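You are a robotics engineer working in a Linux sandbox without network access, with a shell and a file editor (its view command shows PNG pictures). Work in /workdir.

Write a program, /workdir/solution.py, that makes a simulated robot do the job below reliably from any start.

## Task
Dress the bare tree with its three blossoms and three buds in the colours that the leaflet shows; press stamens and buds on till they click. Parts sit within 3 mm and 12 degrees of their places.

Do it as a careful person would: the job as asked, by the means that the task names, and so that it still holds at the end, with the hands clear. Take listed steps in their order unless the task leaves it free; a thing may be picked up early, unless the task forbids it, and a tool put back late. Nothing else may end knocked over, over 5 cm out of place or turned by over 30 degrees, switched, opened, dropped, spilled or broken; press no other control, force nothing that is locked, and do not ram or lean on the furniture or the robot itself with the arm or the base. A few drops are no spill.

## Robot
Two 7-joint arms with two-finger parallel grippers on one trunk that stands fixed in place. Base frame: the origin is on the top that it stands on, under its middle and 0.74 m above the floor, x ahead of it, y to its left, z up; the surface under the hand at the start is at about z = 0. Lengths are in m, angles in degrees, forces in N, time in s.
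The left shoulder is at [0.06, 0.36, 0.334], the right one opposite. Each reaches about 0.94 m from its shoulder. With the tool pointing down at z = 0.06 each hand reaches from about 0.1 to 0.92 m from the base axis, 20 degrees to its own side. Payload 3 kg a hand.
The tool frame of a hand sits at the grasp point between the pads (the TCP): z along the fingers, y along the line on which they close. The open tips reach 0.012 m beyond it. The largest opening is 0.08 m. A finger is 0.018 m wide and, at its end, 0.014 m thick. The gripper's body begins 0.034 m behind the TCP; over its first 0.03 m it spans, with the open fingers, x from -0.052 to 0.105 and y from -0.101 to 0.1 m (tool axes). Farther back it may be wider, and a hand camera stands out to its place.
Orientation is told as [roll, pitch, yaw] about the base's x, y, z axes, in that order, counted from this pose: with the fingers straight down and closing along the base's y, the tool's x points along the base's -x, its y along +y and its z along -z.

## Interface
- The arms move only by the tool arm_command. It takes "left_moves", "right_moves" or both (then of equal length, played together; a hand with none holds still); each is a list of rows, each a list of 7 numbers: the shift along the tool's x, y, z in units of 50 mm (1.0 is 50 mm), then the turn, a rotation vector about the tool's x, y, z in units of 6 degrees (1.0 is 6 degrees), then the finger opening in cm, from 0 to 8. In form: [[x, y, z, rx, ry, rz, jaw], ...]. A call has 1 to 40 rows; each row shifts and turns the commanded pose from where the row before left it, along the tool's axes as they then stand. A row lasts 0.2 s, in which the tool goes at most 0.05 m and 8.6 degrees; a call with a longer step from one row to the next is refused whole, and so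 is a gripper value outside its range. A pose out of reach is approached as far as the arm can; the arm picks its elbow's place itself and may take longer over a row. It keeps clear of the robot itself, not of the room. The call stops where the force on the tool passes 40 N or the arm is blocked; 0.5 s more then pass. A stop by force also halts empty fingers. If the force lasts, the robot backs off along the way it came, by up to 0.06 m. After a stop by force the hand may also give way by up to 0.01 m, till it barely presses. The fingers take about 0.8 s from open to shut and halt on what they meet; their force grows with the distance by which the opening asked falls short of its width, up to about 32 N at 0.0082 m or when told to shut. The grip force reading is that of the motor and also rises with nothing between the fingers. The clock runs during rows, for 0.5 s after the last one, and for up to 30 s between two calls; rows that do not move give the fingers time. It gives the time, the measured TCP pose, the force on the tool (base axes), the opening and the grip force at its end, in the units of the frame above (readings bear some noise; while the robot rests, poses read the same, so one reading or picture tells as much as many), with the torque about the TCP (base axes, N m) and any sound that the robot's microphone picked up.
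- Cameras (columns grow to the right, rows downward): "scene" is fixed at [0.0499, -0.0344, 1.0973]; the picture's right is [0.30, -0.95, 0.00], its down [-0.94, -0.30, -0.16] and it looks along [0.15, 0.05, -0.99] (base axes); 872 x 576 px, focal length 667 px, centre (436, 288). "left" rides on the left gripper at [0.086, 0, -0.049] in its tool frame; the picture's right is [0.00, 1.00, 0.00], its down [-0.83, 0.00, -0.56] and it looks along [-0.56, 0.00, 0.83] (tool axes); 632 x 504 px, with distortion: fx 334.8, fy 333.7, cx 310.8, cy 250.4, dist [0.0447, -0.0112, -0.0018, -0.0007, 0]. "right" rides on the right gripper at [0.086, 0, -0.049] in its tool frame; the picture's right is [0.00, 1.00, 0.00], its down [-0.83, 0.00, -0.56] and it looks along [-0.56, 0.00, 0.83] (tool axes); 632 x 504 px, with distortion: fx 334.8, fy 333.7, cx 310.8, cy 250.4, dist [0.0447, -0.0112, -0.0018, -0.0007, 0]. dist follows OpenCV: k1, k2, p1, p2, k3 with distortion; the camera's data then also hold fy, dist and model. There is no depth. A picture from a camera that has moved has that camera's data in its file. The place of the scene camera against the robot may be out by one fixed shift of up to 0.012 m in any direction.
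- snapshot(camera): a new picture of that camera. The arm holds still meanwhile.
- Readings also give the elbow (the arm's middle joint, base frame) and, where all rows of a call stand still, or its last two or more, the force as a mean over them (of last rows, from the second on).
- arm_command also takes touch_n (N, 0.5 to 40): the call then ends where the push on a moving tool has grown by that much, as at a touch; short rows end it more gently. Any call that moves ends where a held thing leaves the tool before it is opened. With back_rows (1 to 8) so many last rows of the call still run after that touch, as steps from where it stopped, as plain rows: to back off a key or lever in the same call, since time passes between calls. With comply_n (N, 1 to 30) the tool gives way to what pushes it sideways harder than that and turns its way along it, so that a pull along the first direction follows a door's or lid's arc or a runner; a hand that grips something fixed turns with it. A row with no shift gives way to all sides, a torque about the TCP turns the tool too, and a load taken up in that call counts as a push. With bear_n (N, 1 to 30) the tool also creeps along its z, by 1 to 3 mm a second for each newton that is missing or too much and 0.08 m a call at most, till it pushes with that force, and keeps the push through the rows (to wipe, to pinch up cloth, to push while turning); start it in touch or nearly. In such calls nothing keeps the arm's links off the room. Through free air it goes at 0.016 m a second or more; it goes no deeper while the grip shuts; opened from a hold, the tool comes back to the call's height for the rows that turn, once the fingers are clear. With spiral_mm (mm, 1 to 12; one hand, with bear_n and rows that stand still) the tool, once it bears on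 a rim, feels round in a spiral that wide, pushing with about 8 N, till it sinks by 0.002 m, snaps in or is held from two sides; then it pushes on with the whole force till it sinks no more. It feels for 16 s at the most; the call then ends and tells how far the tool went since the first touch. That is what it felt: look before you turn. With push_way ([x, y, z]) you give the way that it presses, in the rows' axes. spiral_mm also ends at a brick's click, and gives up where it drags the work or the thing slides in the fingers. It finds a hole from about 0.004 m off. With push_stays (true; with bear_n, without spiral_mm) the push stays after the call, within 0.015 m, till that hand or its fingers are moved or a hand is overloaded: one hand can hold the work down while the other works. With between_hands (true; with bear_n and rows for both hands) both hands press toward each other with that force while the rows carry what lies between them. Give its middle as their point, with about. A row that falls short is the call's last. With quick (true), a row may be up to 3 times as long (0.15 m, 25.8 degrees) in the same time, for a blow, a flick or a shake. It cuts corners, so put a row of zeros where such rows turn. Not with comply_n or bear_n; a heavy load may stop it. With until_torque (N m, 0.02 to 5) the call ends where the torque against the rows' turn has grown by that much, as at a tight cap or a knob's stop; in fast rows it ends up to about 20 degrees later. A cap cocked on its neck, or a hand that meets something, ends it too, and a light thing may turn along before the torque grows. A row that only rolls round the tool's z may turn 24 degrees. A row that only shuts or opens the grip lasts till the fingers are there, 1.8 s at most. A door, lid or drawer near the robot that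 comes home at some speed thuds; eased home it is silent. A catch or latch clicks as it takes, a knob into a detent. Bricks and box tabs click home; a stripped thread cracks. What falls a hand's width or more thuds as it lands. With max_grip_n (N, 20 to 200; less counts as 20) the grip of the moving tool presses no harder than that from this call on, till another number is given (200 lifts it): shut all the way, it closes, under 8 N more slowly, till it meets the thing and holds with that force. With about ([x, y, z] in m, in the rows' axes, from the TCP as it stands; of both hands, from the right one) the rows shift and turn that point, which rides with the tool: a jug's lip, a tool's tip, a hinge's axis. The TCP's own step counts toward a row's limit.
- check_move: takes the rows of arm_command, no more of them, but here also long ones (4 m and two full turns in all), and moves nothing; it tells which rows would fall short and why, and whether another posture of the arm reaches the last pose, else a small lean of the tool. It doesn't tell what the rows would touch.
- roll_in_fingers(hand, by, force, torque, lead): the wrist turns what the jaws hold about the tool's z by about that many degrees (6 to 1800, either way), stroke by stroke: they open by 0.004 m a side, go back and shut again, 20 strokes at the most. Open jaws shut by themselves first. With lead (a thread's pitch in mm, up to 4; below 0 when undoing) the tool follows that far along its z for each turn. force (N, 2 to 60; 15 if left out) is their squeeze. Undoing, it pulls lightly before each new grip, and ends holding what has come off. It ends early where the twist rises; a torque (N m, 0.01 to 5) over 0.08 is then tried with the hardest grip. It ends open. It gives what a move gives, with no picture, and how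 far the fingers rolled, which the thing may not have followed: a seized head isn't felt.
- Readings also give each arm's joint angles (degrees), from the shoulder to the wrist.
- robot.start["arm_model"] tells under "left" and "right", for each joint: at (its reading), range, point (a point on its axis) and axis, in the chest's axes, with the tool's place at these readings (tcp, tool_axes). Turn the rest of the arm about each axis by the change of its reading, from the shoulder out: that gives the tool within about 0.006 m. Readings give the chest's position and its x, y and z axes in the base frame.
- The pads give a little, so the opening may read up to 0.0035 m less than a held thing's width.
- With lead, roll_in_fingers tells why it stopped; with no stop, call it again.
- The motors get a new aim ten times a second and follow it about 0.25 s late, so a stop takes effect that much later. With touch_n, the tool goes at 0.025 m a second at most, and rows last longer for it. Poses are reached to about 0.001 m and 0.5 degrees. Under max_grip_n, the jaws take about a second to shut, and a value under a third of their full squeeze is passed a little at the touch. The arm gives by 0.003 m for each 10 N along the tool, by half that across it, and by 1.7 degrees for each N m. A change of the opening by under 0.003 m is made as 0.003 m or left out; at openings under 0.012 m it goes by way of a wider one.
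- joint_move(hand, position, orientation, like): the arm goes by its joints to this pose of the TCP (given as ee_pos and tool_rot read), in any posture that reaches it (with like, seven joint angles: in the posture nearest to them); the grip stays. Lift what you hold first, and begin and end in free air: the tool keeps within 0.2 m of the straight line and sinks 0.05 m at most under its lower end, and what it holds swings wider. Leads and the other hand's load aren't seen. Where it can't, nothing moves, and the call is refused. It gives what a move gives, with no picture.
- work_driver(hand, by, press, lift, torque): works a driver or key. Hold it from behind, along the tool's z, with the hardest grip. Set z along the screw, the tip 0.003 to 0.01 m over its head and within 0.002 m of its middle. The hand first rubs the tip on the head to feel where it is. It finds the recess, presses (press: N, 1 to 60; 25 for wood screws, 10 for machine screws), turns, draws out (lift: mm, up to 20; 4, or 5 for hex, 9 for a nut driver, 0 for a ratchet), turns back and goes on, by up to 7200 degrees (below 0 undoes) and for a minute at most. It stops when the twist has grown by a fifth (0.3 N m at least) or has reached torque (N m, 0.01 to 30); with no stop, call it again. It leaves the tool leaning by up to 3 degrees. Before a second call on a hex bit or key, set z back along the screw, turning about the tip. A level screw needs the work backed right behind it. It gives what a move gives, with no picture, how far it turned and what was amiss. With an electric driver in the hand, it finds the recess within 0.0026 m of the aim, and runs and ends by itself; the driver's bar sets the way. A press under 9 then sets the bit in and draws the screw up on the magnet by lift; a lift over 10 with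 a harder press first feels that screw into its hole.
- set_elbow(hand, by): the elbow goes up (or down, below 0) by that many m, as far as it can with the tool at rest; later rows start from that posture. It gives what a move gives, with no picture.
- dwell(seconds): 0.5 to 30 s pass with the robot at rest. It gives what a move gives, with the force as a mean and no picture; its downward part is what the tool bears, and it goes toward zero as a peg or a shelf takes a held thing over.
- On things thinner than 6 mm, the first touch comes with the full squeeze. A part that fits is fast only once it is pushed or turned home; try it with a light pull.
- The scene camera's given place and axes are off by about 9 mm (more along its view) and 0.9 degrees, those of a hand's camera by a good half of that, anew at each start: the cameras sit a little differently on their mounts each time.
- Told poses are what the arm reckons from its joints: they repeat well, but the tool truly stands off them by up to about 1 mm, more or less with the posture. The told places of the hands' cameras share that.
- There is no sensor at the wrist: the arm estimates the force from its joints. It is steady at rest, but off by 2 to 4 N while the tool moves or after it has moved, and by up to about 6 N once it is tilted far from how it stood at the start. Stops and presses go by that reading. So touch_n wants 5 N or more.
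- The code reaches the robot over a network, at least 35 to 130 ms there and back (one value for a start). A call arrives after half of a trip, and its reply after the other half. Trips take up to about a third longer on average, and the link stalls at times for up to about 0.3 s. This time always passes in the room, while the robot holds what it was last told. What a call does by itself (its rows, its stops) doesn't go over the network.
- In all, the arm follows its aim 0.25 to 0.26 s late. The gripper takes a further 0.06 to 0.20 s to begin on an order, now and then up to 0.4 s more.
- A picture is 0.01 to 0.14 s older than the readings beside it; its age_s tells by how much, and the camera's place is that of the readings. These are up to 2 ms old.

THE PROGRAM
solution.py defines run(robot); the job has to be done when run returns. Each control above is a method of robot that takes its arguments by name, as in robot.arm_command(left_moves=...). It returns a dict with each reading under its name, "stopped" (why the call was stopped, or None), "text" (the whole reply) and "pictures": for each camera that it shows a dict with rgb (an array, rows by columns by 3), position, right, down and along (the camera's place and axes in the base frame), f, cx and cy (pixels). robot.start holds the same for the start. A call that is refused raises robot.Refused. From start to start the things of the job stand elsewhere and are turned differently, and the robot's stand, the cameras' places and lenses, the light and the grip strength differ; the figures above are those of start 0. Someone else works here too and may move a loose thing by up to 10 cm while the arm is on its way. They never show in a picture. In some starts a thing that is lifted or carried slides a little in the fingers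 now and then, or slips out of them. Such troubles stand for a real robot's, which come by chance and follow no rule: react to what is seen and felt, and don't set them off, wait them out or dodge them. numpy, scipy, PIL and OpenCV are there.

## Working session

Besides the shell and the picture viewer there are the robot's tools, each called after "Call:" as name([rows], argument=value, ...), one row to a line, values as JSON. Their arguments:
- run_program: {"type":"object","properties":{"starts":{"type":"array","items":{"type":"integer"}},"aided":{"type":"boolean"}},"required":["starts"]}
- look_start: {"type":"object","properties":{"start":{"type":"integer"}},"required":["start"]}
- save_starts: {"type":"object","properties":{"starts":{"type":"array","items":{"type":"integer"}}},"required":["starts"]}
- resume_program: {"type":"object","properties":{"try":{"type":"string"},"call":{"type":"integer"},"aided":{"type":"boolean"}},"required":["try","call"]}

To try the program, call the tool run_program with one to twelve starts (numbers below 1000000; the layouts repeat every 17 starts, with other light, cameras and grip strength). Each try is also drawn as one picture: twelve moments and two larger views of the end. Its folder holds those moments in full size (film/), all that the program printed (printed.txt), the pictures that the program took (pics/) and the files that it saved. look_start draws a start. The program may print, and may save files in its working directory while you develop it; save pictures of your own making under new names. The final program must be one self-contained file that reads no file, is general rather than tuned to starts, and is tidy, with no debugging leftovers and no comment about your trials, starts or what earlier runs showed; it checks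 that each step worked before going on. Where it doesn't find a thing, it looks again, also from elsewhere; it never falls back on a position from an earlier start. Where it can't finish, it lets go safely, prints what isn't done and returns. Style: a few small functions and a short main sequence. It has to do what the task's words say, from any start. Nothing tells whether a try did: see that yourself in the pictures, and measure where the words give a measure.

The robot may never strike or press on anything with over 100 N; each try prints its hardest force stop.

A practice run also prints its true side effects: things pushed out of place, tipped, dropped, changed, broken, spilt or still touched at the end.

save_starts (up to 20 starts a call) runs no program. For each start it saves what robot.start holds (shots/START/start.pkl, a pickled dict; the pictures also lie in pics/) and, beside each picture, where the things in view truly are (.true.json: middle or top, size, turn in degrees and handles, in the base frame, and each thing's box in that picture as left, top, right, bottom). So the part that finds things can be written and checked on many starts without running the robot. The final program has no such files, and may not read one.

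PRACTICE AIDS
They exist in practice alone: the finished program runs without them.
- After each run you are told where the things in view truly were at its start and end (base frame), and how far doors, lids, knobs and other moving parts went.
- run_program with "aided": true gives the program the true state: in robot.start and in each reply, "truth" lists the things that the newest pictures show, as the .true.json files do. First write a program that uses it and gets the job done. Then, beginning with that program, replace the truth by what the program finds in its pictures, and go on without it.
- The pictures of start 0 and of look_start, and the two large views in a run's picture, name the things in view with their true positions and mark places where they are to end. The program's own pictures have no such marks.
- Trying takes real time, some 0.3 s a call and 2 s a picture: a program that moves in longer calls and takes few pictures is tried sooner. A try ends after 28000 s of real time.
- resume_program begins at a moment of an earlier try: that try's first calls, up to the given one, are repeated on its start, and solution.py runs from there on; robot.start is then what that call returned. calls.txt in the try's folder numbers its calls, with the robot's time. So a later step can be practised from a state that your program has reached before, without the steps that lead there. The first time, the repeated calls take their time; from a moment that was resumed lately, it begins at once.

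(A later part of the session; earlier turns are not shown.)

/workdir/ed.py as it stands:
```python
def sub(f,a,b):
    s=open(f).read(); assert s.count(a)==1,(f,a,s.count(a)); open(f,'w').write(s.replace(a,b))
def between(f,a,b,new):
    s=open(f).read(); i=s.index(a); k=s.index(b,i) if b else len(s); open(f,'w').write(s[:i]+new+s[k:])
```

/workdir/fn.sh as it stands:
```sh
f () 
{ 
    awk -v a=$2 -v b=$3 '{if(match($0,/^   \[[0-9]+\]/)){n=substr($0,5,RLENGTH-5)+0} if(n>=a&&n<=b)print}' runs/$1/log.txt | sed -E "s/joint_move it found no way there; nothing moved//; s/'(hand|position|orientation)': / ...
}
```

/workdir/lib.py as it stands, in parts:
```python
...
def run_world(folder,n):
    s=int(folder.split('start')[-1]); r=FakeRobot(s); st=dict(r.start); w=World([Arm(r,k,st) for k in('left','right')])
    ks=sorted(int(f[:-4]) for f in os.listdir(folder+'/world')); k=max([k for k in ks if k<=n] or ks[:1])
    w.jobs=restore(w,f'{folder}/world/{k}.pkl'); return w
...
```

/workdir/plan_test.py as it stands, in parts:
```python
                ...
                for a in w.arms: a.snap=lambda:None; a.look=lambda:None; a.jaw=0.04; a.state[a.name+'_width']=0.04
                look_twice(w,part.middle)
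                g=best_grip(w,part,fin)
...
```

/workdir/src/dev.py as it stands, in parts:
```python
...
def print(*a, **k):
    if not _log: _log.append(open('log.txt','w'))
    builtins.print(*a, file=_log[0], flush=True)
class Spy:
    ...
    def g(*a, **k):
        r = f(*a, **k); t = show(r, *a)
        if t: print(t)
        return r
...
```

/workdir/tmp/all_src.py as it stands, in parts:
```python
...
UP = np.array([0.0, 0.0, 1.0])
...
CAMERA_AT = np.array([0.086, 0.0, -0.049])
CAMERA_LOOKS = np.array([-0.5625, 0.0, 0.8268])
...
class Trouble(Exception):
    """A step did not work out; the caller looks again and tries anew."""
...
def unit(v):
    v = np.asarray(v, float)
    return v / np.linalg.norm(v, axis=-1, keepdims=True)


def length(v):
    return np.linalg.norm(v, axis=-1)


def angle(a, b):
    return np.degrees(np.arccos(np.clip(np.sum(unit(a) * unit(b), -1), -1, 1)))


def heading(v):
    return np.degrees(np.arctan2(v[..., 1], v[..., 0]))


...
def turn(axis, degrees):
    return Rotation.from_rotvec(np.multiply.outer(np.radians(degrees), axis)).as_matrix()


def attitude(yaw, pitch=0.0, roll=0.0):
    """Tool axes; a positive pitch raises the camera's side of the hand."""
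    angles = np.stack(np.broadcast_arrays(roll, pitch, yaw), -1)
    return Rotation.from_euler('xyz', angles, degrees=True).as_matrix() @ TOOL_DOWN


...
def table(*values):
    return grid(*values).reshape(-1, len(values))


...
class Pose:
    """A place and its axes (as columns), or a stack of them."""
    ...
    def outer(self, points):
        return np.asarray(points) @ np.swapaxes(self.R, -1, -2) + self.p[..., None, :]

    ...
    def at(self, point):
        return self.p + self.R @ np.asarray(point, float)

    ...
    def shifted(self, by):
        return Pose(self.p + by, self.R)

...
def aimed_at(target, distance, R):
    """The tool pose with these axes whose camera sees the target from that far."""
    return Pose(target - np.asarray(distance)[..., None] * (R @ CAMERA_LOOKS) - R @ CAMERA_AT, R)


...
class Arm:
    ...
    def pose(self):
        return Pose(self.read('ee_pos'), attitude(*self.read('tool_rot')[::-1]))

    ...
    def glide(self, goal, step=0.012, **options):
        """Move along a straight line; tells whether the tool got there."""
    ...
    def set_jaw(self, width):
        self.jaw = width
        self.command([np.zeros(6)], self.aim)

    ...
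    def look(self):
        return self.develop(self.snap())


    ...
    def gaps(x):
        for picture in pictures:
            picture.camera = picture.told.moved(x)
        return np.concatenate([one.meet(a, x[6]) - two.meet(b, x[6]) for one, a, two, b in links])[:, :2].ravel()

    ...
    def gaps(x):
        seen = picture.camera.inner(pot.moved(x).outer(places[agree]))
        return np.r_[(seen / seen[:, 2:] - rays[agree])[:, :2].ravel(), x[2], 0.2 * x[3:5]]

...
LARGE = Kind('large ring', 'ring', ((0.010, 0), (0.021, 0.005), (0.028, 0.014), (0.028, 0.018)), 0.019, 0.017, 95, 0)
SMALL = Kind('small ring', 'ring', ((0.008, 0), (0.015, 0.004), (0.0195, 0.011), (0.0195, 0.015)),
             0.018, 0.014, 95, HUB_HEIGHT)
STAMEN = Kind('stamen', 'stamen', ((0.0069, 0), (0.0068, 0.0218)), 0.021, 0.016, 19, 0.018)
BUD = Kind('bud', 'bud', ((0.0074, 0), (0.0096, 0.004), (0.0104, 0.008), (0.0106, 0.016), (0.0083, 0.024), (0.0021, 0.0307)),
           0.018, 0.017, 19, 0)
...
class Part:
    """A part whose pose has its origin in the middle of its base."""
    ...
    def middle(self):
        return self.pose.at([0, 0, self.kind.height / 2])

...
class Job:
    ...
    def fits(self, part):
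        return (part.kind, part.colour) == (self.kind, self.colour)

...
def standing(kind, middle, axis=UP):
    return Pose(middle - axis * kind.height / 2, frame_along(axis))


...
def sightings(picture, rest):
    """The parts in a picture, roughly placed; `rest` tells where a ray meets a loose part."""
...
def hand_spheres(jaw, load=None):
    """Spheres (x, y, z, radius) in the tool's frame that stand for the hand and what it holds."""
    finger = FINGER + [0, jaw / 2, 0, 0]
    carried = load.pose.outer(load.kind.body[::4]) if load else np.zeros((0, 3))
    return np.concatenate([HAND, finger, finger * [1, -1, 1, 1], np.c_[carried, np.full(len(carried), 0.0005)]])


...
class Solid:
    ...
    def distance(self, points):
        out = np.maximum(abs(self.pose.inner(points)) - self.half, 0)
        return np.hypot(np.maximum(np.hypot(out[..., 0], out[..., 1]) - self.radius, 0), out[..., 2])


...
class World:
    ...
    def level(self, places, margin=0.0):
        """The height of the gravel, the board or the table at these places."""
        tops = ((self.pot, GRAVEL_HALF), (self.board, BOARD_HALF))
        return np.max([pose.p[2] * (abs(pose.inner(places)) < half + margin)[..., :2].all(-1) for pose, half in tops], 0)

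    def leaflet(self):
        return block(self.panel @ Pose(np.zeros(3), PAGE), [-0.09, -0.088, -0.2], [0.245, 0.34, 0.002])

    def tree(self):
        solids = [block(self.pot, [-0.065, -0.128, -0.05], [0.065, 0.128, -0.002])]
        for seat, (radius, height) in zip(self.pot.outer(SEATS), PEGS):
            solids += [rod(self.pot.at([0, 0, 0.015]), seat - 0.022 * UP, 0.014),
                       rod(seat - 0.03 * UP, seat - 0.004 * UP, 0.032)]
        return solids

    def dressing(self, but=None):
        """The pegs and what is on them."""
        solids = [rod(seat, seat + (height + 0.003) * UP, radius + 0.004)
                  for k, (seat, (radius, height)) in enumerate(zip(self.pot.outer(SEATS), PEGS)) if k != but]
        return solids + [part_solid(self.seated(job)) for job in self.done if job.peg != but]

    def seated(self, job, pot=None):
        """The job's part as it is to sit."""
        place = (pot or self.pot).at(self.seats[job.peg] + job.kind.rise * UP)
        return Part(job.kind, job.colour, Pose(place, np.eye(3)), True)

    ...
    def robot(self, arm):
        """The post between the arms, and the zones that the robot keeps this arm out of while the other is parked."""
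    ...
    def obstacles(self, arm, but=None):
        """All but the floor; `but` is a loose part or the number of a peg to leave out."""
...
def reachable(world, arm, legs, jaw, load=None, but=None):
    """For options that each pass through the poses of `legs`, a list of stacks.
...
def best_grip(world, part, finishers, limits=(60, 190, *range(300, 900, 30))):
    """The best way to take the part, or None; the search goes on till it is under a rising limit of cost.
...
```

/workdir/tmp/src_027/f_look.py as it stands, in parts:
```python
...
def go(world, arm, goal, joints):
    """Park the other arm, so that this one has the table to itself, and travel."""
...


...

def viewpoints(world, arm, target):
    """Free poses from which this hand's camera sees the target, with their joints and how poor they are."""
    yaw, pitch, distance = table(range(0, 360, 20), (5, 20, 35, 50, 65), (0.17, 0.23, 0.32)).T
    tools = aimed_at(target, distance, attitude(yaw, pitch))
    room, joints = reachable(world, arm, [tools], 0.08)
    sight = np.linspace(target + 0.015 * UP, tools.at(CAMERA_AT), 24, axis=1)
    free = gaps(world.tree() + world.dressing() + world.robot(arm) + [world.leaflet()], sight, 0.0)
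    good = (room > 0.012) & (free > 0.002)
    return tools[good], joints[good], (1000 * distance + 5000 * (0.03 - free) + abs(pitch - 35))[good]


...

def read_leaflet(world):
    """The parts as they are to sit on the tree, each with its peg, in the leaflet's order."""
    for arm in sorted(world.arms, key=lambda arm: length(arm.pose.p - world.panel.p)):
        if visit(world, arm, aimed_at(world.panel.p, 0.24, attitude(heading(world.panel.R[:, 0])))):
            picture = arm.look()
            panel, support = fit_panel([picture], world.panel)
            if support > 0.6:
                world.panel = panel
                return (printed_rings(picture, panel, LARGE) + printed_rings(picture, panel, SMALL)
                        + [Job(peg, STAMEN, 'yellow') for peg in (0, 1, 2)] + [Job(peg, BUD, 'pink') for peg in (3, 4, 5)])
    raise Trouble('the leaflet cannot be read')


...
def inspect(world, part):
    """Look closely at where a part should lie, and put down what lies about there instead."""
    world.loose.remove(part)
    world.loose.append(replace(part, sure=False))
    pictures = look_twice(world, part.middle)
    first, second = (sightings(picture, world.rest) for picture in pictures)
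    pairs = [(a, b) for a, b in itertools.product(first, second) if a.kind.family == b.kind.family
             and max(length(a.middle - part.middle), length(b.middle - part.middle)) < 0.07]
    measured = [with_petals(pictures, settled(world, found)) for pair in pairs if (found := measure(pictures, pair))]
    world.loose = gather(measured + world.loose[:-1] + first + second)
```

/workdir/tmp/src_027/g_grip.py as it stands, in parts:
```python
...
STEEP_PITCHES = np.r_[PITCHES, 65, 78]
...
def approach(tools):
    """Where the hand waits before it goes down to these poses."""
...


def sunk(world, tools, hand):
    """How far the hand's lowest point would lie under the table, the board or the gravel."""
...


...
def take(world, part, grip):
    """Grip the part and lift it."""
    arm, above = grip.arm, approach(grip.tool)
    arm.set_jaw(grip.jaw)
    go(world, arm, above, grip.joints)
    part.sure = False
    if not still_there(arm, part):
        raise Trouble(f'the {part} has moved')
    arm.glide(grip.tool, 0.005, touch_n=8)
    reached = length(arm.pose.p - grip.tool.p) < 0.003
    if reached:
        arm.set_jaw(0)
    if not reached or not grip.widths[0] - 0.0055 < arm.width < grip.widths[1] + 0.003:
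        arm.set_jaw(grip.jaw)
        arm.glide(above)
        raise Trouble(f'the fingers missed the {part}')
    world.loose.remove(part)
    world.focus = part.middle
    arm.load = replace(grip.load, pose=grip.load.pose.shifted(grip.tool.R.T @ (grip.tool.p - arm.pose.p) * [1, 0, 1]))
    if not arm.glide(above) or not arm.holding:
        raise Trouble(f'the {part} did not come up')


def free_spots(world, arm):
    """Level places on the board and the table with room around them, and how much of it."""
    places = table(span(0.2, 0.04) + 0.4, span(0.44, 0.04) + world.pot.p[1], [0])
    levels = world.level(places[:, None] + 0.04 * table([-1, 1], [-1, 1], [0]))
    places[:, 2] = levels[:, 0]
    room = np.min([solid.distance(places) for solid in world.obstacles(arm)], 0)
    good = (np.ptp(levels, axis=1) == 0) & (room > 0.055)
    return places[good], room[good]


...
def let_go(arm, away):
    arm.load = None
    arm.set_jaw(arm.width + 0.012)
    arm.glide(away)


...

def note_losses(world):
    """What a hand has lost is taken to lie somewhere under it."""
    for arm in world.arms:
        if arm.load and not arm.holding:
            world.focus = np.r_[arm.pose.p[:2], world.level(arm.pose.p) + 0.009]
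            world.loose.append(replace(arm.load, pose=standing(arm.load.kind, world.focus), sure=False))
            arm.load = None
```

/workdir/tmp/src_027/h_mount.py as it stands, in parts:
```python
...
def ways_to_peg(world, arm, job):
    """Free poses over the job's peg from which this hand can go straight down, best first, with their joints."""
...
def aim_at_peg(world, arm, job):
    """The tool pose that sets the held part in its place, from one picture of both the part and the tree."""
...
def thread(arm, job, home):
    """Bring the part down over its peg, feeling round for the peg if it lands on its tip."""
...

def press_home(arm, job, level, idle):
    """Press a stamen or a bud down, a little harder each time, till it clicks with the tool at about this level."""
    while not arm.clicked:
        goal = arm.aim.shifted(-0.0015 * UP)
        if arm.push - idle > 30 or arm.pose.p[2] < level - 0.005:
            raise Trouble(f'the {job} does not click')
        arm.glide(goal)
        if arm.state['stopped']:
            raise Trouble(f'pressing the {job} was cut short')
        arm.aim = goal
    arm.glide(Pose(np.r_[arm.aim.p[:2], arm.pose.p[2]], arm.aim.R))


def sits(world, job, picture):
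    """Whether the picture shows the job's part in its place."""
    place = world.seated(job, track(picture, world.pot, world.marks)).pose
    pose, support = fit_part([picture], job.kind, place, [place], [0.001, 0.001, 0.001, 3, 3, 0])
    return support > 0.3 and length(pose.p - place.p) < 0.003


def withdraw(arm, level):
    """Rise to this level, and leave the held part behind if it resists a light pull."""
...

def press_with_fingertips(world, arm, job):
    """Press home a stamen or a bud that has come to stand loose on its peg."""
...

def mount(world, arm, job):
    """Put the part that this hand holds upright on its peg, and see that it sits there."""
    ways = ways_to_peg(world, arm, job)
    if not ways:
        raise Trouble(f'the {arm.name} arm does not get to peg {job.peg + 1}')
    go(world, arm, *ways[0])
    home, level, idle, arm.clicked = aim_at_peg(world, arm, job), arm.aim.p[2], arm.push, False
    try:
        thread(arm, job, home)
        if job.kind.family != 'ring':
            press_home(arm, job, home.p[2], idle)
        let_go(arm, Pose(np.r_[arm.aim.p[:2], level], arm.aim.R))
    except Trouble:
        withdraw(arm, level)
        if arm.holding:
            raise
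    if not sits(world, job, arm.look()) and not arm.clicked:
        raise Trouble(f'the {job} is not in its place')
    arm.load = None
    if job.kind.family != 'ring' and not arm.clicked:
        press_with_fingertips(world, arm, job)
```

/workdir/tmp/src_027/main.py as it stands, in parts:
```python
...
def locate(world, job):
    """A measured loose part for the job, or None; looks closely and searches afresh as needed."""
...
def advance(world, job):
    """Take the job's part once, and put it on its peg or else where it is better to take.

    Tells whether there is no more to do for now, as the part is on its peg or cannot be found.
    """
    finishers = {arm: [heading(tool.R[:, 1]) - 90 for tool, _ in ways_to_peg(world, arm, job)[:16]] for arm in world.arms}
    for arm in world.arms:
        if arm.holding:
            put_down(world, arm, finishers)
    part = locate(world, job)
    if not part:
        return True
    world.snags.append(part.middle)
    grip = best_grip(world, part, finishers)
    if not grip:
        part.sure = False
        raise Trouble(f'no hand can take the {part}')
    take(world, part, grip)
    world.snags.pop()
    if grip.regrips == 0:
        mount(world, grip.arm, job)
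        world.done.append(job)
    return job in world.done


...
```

View /workdir/runs/028_start337/film.png

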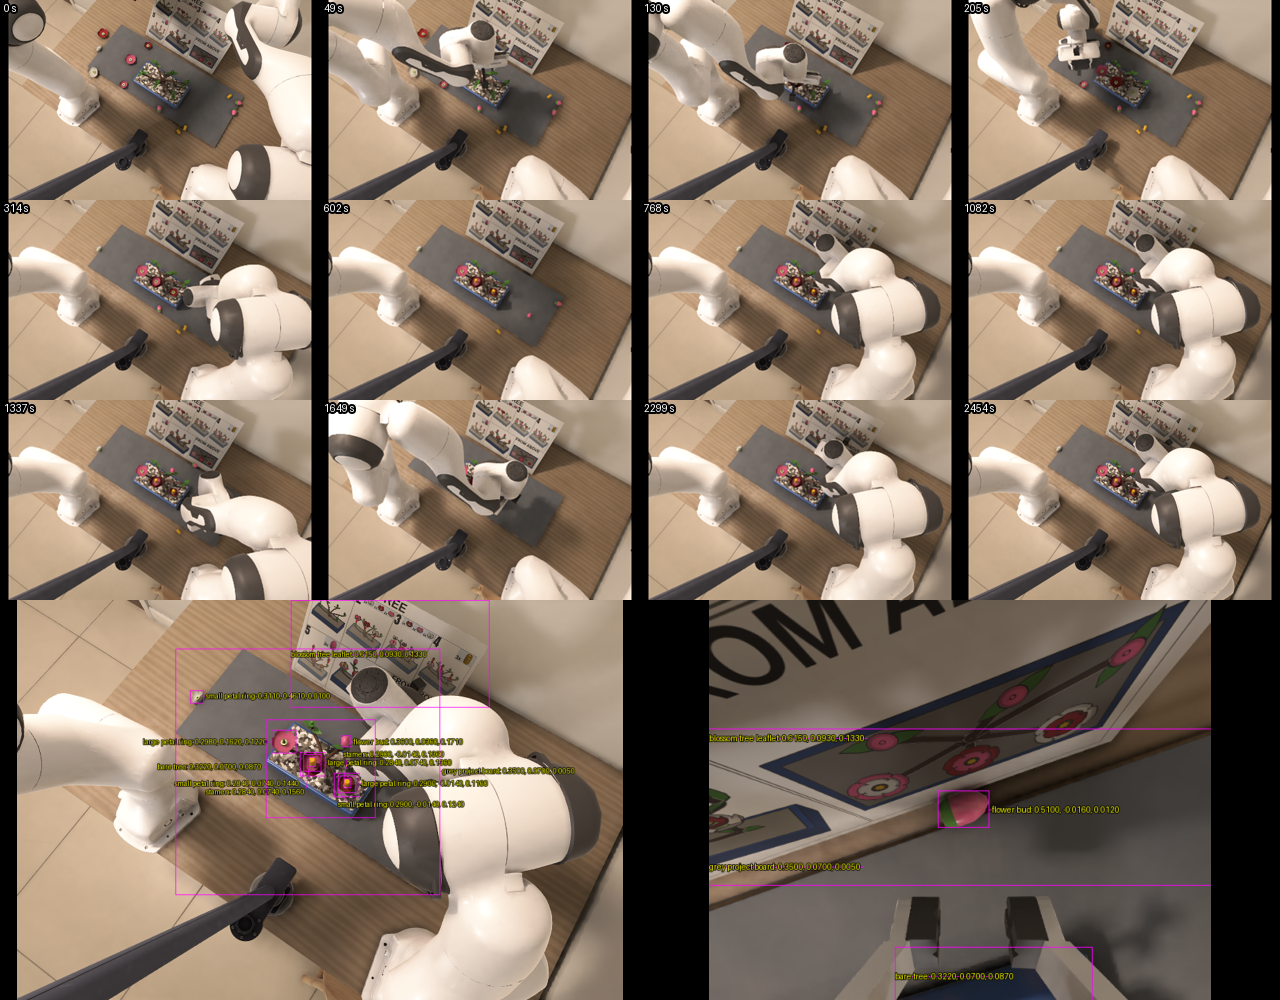

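```bash
cd /workdir && . fn.sh; f 028_start337 444 470 150 | grep -v "^   \[" | head -12; cat > why.py <<'EOF'
from lib import *
import lib
w=run_world('runs/028_start337',480); print([(str(p),p.middle.round(3),p.sure) for p in w.loose]); print('panel',w.panel.p,'board',w.board.p)
part=Part(BUD,'pink',standing(BUD,np.array([0.51,-0.016,0.012]),unit([-1,0.05,0.1])),True)
w.loose=[p for p in w.loose if length(p.middle-part.middle)>0.05]+[part]
fin={a:[0] for a in w.arms}
for ax in ([-1,0.05,0.1],[1,0.05,0.1],[1,0.05,-0.1],[-1,0.05,-0.1]):
    part.pose=standing(BUD,np.array([0.51,-0.016,0.012]),unit(ax)); g=best_grip(w,part,fin); print(ax,g and (g.arm.name,g.cost,g.tool.p))
print(w.leaflet().distance(np.array([[x,-0.016,0.002] for x in(0.5,0.51,0.52,0.53,0.54)])))
EOF
OMP_NUM_THREADS=1 python why.py
```

```text
Trying again: DROP pink bud [ 0.012  -0.0926  0.1402]
Trying again: the pink bud has slipped out of the fingers.
measure pink bud 0.92 [ 0.5092 -0.0167  0.0117] [-0.0359 -0.9963 -0.0778]
Trying again: no hand can take the pink bud.
measure pink bud 0.92 [ 0.5093 -0.0167  0.0116] [-0.0503 -0.9958 -0.0764]
Trying again: no hand can take the pink bud.
measure pink bud 0.92 [ 0.5094 -0.0167  0.0121] [-0.0348 -0.9968 -0.0719]
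Trying again: no hand can take the pink bud.
[('yellow stamen', array([ 0.17 , -0.128,  0.007]), True), ('pink bud', array([ 0.451, -0.299,  0.02 ]), True), ('white small ring', array([0.311, 0.46 , 0.008]), False), ('pink bud', array([0.212, 0.01 , 0.018]), False), ('pink bud', array([ 0.395, -0.305,  0.018]), False), ('pink large ring', array([0.298, 0.162, 0.054]), False), ('yellow stamen', array([ 0.29 , -0.014,  0.054]), False)]
panel [ 0.5489 -0.0321  0.0603] board [0.35   0.0691 0.009 ]
[-1, 0.05, 0.1] ('right', np.float64(662.1895926631398), array([ 0.4977, -0.0164,  0.0265]))
[1, 0.05, 0.1] ('left', np.float64(664.9861843352807), array([ 0.5035, -0.0149,  0.0242]))
[1, 0.05, -0.1] ('left', np.float64(640.7284888629162), array([ 0.5015, -0.0149,  0.0233]))
[-1, 0.05, -0.1] None
[0.0114 0.0027 0.     0.     0.    ]
```

```bash
cd /workdir && python - <<'EOF'
from ed import *
between('src/f_look.py','def viewpoints','def read_leaflet','''def viewpoints(world, arm, target, clear):
    """Free poses for this hand's camera with so clear a sight of the target, their joints and how poor they are."""
    yaw, pitch, distance = table(range(0, 360, 20), (5, 20, 35, 50, 65), (0.17, 0.23, 0.32)).T
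    tools = aimed_at(target, distance, attitude(yaw, pitch))
    room, joints = reachable(world, arm, [tools], 0.08)
    sight = np.linspace(target + 0.015 * UP, tools.at(CAMERA_AT), 24, axis=1)
    free = gaps(world.tree() + world.dressing() + world.robot(arm) + [world.leaflet()], sight, 0.0)
    good = (room > 0.012) & (free >= clear)
    return tools[good], joints[good], (1000 * distance + 5000 * (0.03 - free) + abs(pitch - 35))[good]


def look_twice(world, target):
    """Two pictures of a place from different sides, by the nearer hand if it can; none if neither hand can."""
    arms = sorted(world.arms, key=lambda arm: length(arm.chain.shoulder - target))
    for clear, arm in itertools.product((0.002, 0), arms):
        tools, joints, poor = viewpoints(world, arm, target, clear)
        rays = tools.R @ CAMERA_LOOKS
        apart = angle(rays[:, None], rays)
        if (apart > 25).any():
            cost = (poor + 0.5 * length(joints - arm.joints))[:, None] + poor + 0.5 * length(joints[:, None] - joints)
            cost = cost + 10 * np.maximum(40 - apart, 0) + world.chance.uniform(0, 30 if clear else 300, cost.shape)
            for k in np.unravel_index(np.argmin(np.where(apart > 25, cost, np.inf)), cost.shape):
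                go(world, arm, tools[k], joints[k])
                yield arm.look()
            return


''')
sub('src/f_look.py','''    pictures = look_twice(world, part.middle)
    first, second = (sightings(picture, world.rest) for picture in pictures)
''','''    pictures = list(look_twice(world, part.middle))
    first, second = [sightings(picture, world.rest) for picture in pictures] or ([], [])
''')
sub('plan_test.py',"look_twice(w,part.middle)","list(look_twice(w,part.middle))")
sub('src/g_grip.py','def free_spots(world, arm):','''def escapes(world, part):
    """Level ways along which the part can slide to more room, best first, each as a direction and a distance."""
    bearing, far = table(heading(world.board.R[:, 0]) + np.arange(0, 360, 15), (0.04, 0.08, 0.13, 0.2)).T
    ways = turn(UP, bearing)[..., 0]
    paths = np.linspace(part.middle, part.middle + far[:, None] * ways, 20, axis=1)
    room = np.min([solid.distance(paths) for solid in world.obstacles(world.arms[0], but=part)], 0)
    levels = world.level(paths)
    free = (room.min(1) > min(room[0, 0], 0.03) - 0.002) & (np.diff(levels) <= 0).all(1)
    merit = np.minimum(room[:, -1], 0.06) - 0.1 * far + world.chance.uniform(0, 0.005, len(far))
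    return [(ways[k], far[k]) for k in np.argsort(-merit) if free[k]]


def strokes(world, arm, part, way, far):
    """The best straight stroke of this hand's shut fingers that slides the part that way, as poses and joints, or None."""
    behind = 0.02 - np.min((part.pose.outer(part.kind.body) - part.middle) @ way)
    yaw, pitch, aside = table(heading(way) + np.arange(0, 360, 30), STEEP_PITCHES[:-1], (-0.004, 0, 0.004)).T
    first = Pose(part.middle - behind * way + np.outer(aside, np.cross(UP, way)), attitude(yaw, pitch))
    legs = [first.shifted(share * (far + 0.008) * way) for share in np.linspace(0, 1, 6)]
    lift = np.max([sunk(world, tools, hand_spheres(0)) for tools in legs], 0).clip(-0.002) + 0.002
    legs = [tools.shifted(lift[:, None] * UP) for tools in legs]
    legs = [approach(legs[0]), *legs, approach(legs[-1])]
    room, joints = reachable(world, arm, legs, 0, but=part)
    k = np.argmax(np.where((room > 0) & (lift < 0.014), room - lift - 0.5 * abs(aside), -1))
    return ([tools[k] for tools in legs], joints[k]) if room[k] > 0 and lift[k] < 0.014 else None


def shove(world, part):
    """Slide a part out of a place where no hand can take it."""
    for (way, far), arm in itertools.product(escapes(world, part), world.arms):
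        if found := strokes(world, arm, part, way, far):
            (above, first, *_, last, _), joints = found
            arm.set_jaw(0)
            go(world, arm, above, joints)
            if arm.glide(first, 0.005, touch_n=6):
                arm.glide(last, 0.006, touch_n=6)
                part.pose = part.pose.shifted((arm.pose.p - first.p) * [1, 1, 0])
            arm.glide(approach(arm.aim))
            break
    part.sure, world.focus = False, part.middle


def free_spots(world, arm):''')
between('src/h_mount.py','def press_home','def sits','''def press_home(arm, job, level, idle):
    """Press a stamen or a bud down, a little harder each time, till it clicks or bears more than any click takes."""
    while not arm.clicked and arm.push - idle < 30:
        goal = arm.aim.shifted(-0.0015 * UP)
        if arm.pose.p[2] < level - 0.005:
            raise Trouble(f'the {job} does not click')
        arm.glide(goal)
        if arm.state['stopped']:
            raise Trouble(f'pressing the {job} was cut short')
        arm.aim = goal
    arm.glide(Pose(np.r_[arm.aim.p[:2], arm.pose.p[2]], arm.aim.R))


''')
between('src/h_mount.py','def mount',None,'''def secure(world, arm, job):
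    """Whether the part is in its place under this hand; a stamen or a bud that has not clicked is pressed home."""
    if not sits(world, job, arm.look()) and not arm.clicked:
        return False
    arm.load = None
    if job.kind.family != 'ring' and not arm.clicked:
        press_with_fingertips(world, arm, job)
    return True


def mount(world, arm, job):
    """Put the part that this hand holds upright on its peg, and see that it sits there."""
    ways, part = ways_to_peg(world, arm, job), arm.load
    if not ways:
        raise Trouble(f'the {arm.name} arm does not get to peg {job.peg + 1}')
    go(world, arm, *ways[0])
    home, level, idle, arm.clicked = aim_at_peg(world, arm, job), arm.aim.p[2], arm.push, False
    try:
        thread(arm, job, home)
        if job.kind.family != 'ring':
            press_home(arm, job, home.p[2], idle)
        let_go(arm, Pose(np.r_[arm.aim.p[:2], level], arm.aim.R))
    except Trouble:
        withdraw(arm, level)
        if arm.holding:
            raise
    if not secure(world, arm, job):
        arm.load = None
        note_loss(world, arm, part)
        raise Trouble(f'the {job} is not in its place')


def fell_on_peg(world, job):
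    """Whether a part that got away near the job's peg has landed in its place."""
    near = [part for part in world.loose if job.fits(part) and length((part.middle - world.seated(job).middle)[:2]) < 0.035]
    for arm in world.arms if near else []:
        if ways := ways_to_peg(world, arm, job):
            arm.set_jaw(2 * job.kind.radius + 0.012)
            go(world, arm, *ways[0])
            arm.clicked = False
            if secure(world, arm, job):
                world.loose = [part for part in world.loose if part not in near]
                return True
    return False


''')
between('src/g_grip.py','def note_losses',None,'''def note_loss(world, arm, part):
    """What a hand has lost is taken to lie somewhere under it."""
    world.focus = np.r_[arm.pose.p[:2], world.level(arm.pose.p) + 0.009]
    world.loose.append(replace(part, pose=standing(part.kind, world.focus), sure=False))
    arm.load = None


def note_losses(world):
    for arm in world.arms:
        if arm.load and not arm.holding:
            note_loss(world, arm, arm.load)


''')
sub('src/h_mount.py',"        arm.load = None\n        note_loss","        note_loss")
sub('main.py','''    part = locate(world, job)
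    if not part:
        return True
''','''    if fell_on_peg(world, job):
        world.done.append(job)
        return True
    part = locate(world, job)
    if not part:
        return True
''')
sub('main.py','''        part.sure = False
        raise Trouble(f'no hand can take''','''        shove(world, part)
        raise Trouble(f'no hand can take''')
EOF
cat > why.py <<'EOF'
from lib import *
import time
w=run_world('runs/028_start337',480); w.loose=w.loose[:5]; base=list(w.loose); fin={a:[0] for a in w.arms}
P=w.pot.p
for kind,mid,ax in ((BUD,[0.5094,-0.016,0.0117],[0,-1,-0.07]),(BUD,[0.5094,0.1,0.0117],[0,-1,-0.07]),(STAMEN,[0.508,0.1,0.007],[0,1,0]),
    (STAMEN,P+[-0.073,0,-0.030],[0,1,0]),(BUD,P+[0.076,0.02,-0.026],[0,1,0]),(LARGE,P+[-0.094,0.0,-0.028],UP),(SMALL,P+[0.086,0.0,-0.029],UP),
    (STAMEN,P+[0.0,0.05,0.007],[0,1,0]),(BUD,P+[-0.04,0.05,0.01],[1,1,0]),(BUD,P+[0.04,0.1,0.01],[1,0,0]),(LARGE,P+[0.03,0.01,0.009],UP),(STAMEN,P+[0.0,-0.11,0.007],[1,0,0])):
    part=Part(kind,'pink',standing(kind,np.array(mid),unit(ax)),True); w.loose=base+[part]; t=time.time()
    g=best_grip(w,part,fin); line=f'{kind.name} {np.round(mid-P,3)} grip {g and round(g.cost)} {time.time()-t:.0f}s'; t=time.time()
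    E=escapes(w,part)
    for i,((way,far),arm) in enumerate(itertools.product(E,w.arms)):
        if f:=strokes(w,arm,part,way,far): line+=f' shove#{i//2}/{len(E)} {arm.name} {heading(way):.0f} {far} z {f[0][1].p[2]:.3f} tilt {angle(f[0][1].axis,-UP):.0f}'; break
    else: line+=f' no shove of {len(E)}'
    print(line,f'{time.time()-t:.0f}s',flush=True)
EOF
OMP_NUM_THREADS=1 timeout 570 python why.py
```

```text
bud [ 0.19  -0.086 -0.034] grip None 24s no shove of 8 2s
bud [ 0.19   0.03  -0.034] grip None 23s no shove of 7 1s
stamen [ 0.188  0.03  -0.038] grip None 10s no shove of 7 1s
stamen [-0.073  0.    -0.03 ] grip None 10s no shove of 41 10s
bud [ 0.076  0.02  -0.026] grip None 10s no shove of 42 9s
large ring [-0.094  0.    -0.028] grip None 19s no shove of 30 7s
small ring [ 0.086  0.    -0.029] grip 510 6s no shove of 38 7s
stamen [0.    0.05  0.007] grip None 36s no shove of 76 15s
bud [-0.04  0.05  0.01] grip None 48s no shove of 69 15s
bud [0.04 0.1  0.01] grip 277 1s shove#0/84 left 120 0.13 z 0.060 tilt 65 0s
large ring [0.03  0.01  0.009] grip None 49s no shove of 57 11s
stamen [ 0.    -0.11   0.007] grip 454 12s shove#3/90 left 0 0.13 z 0.060 tilt 65 1s
```

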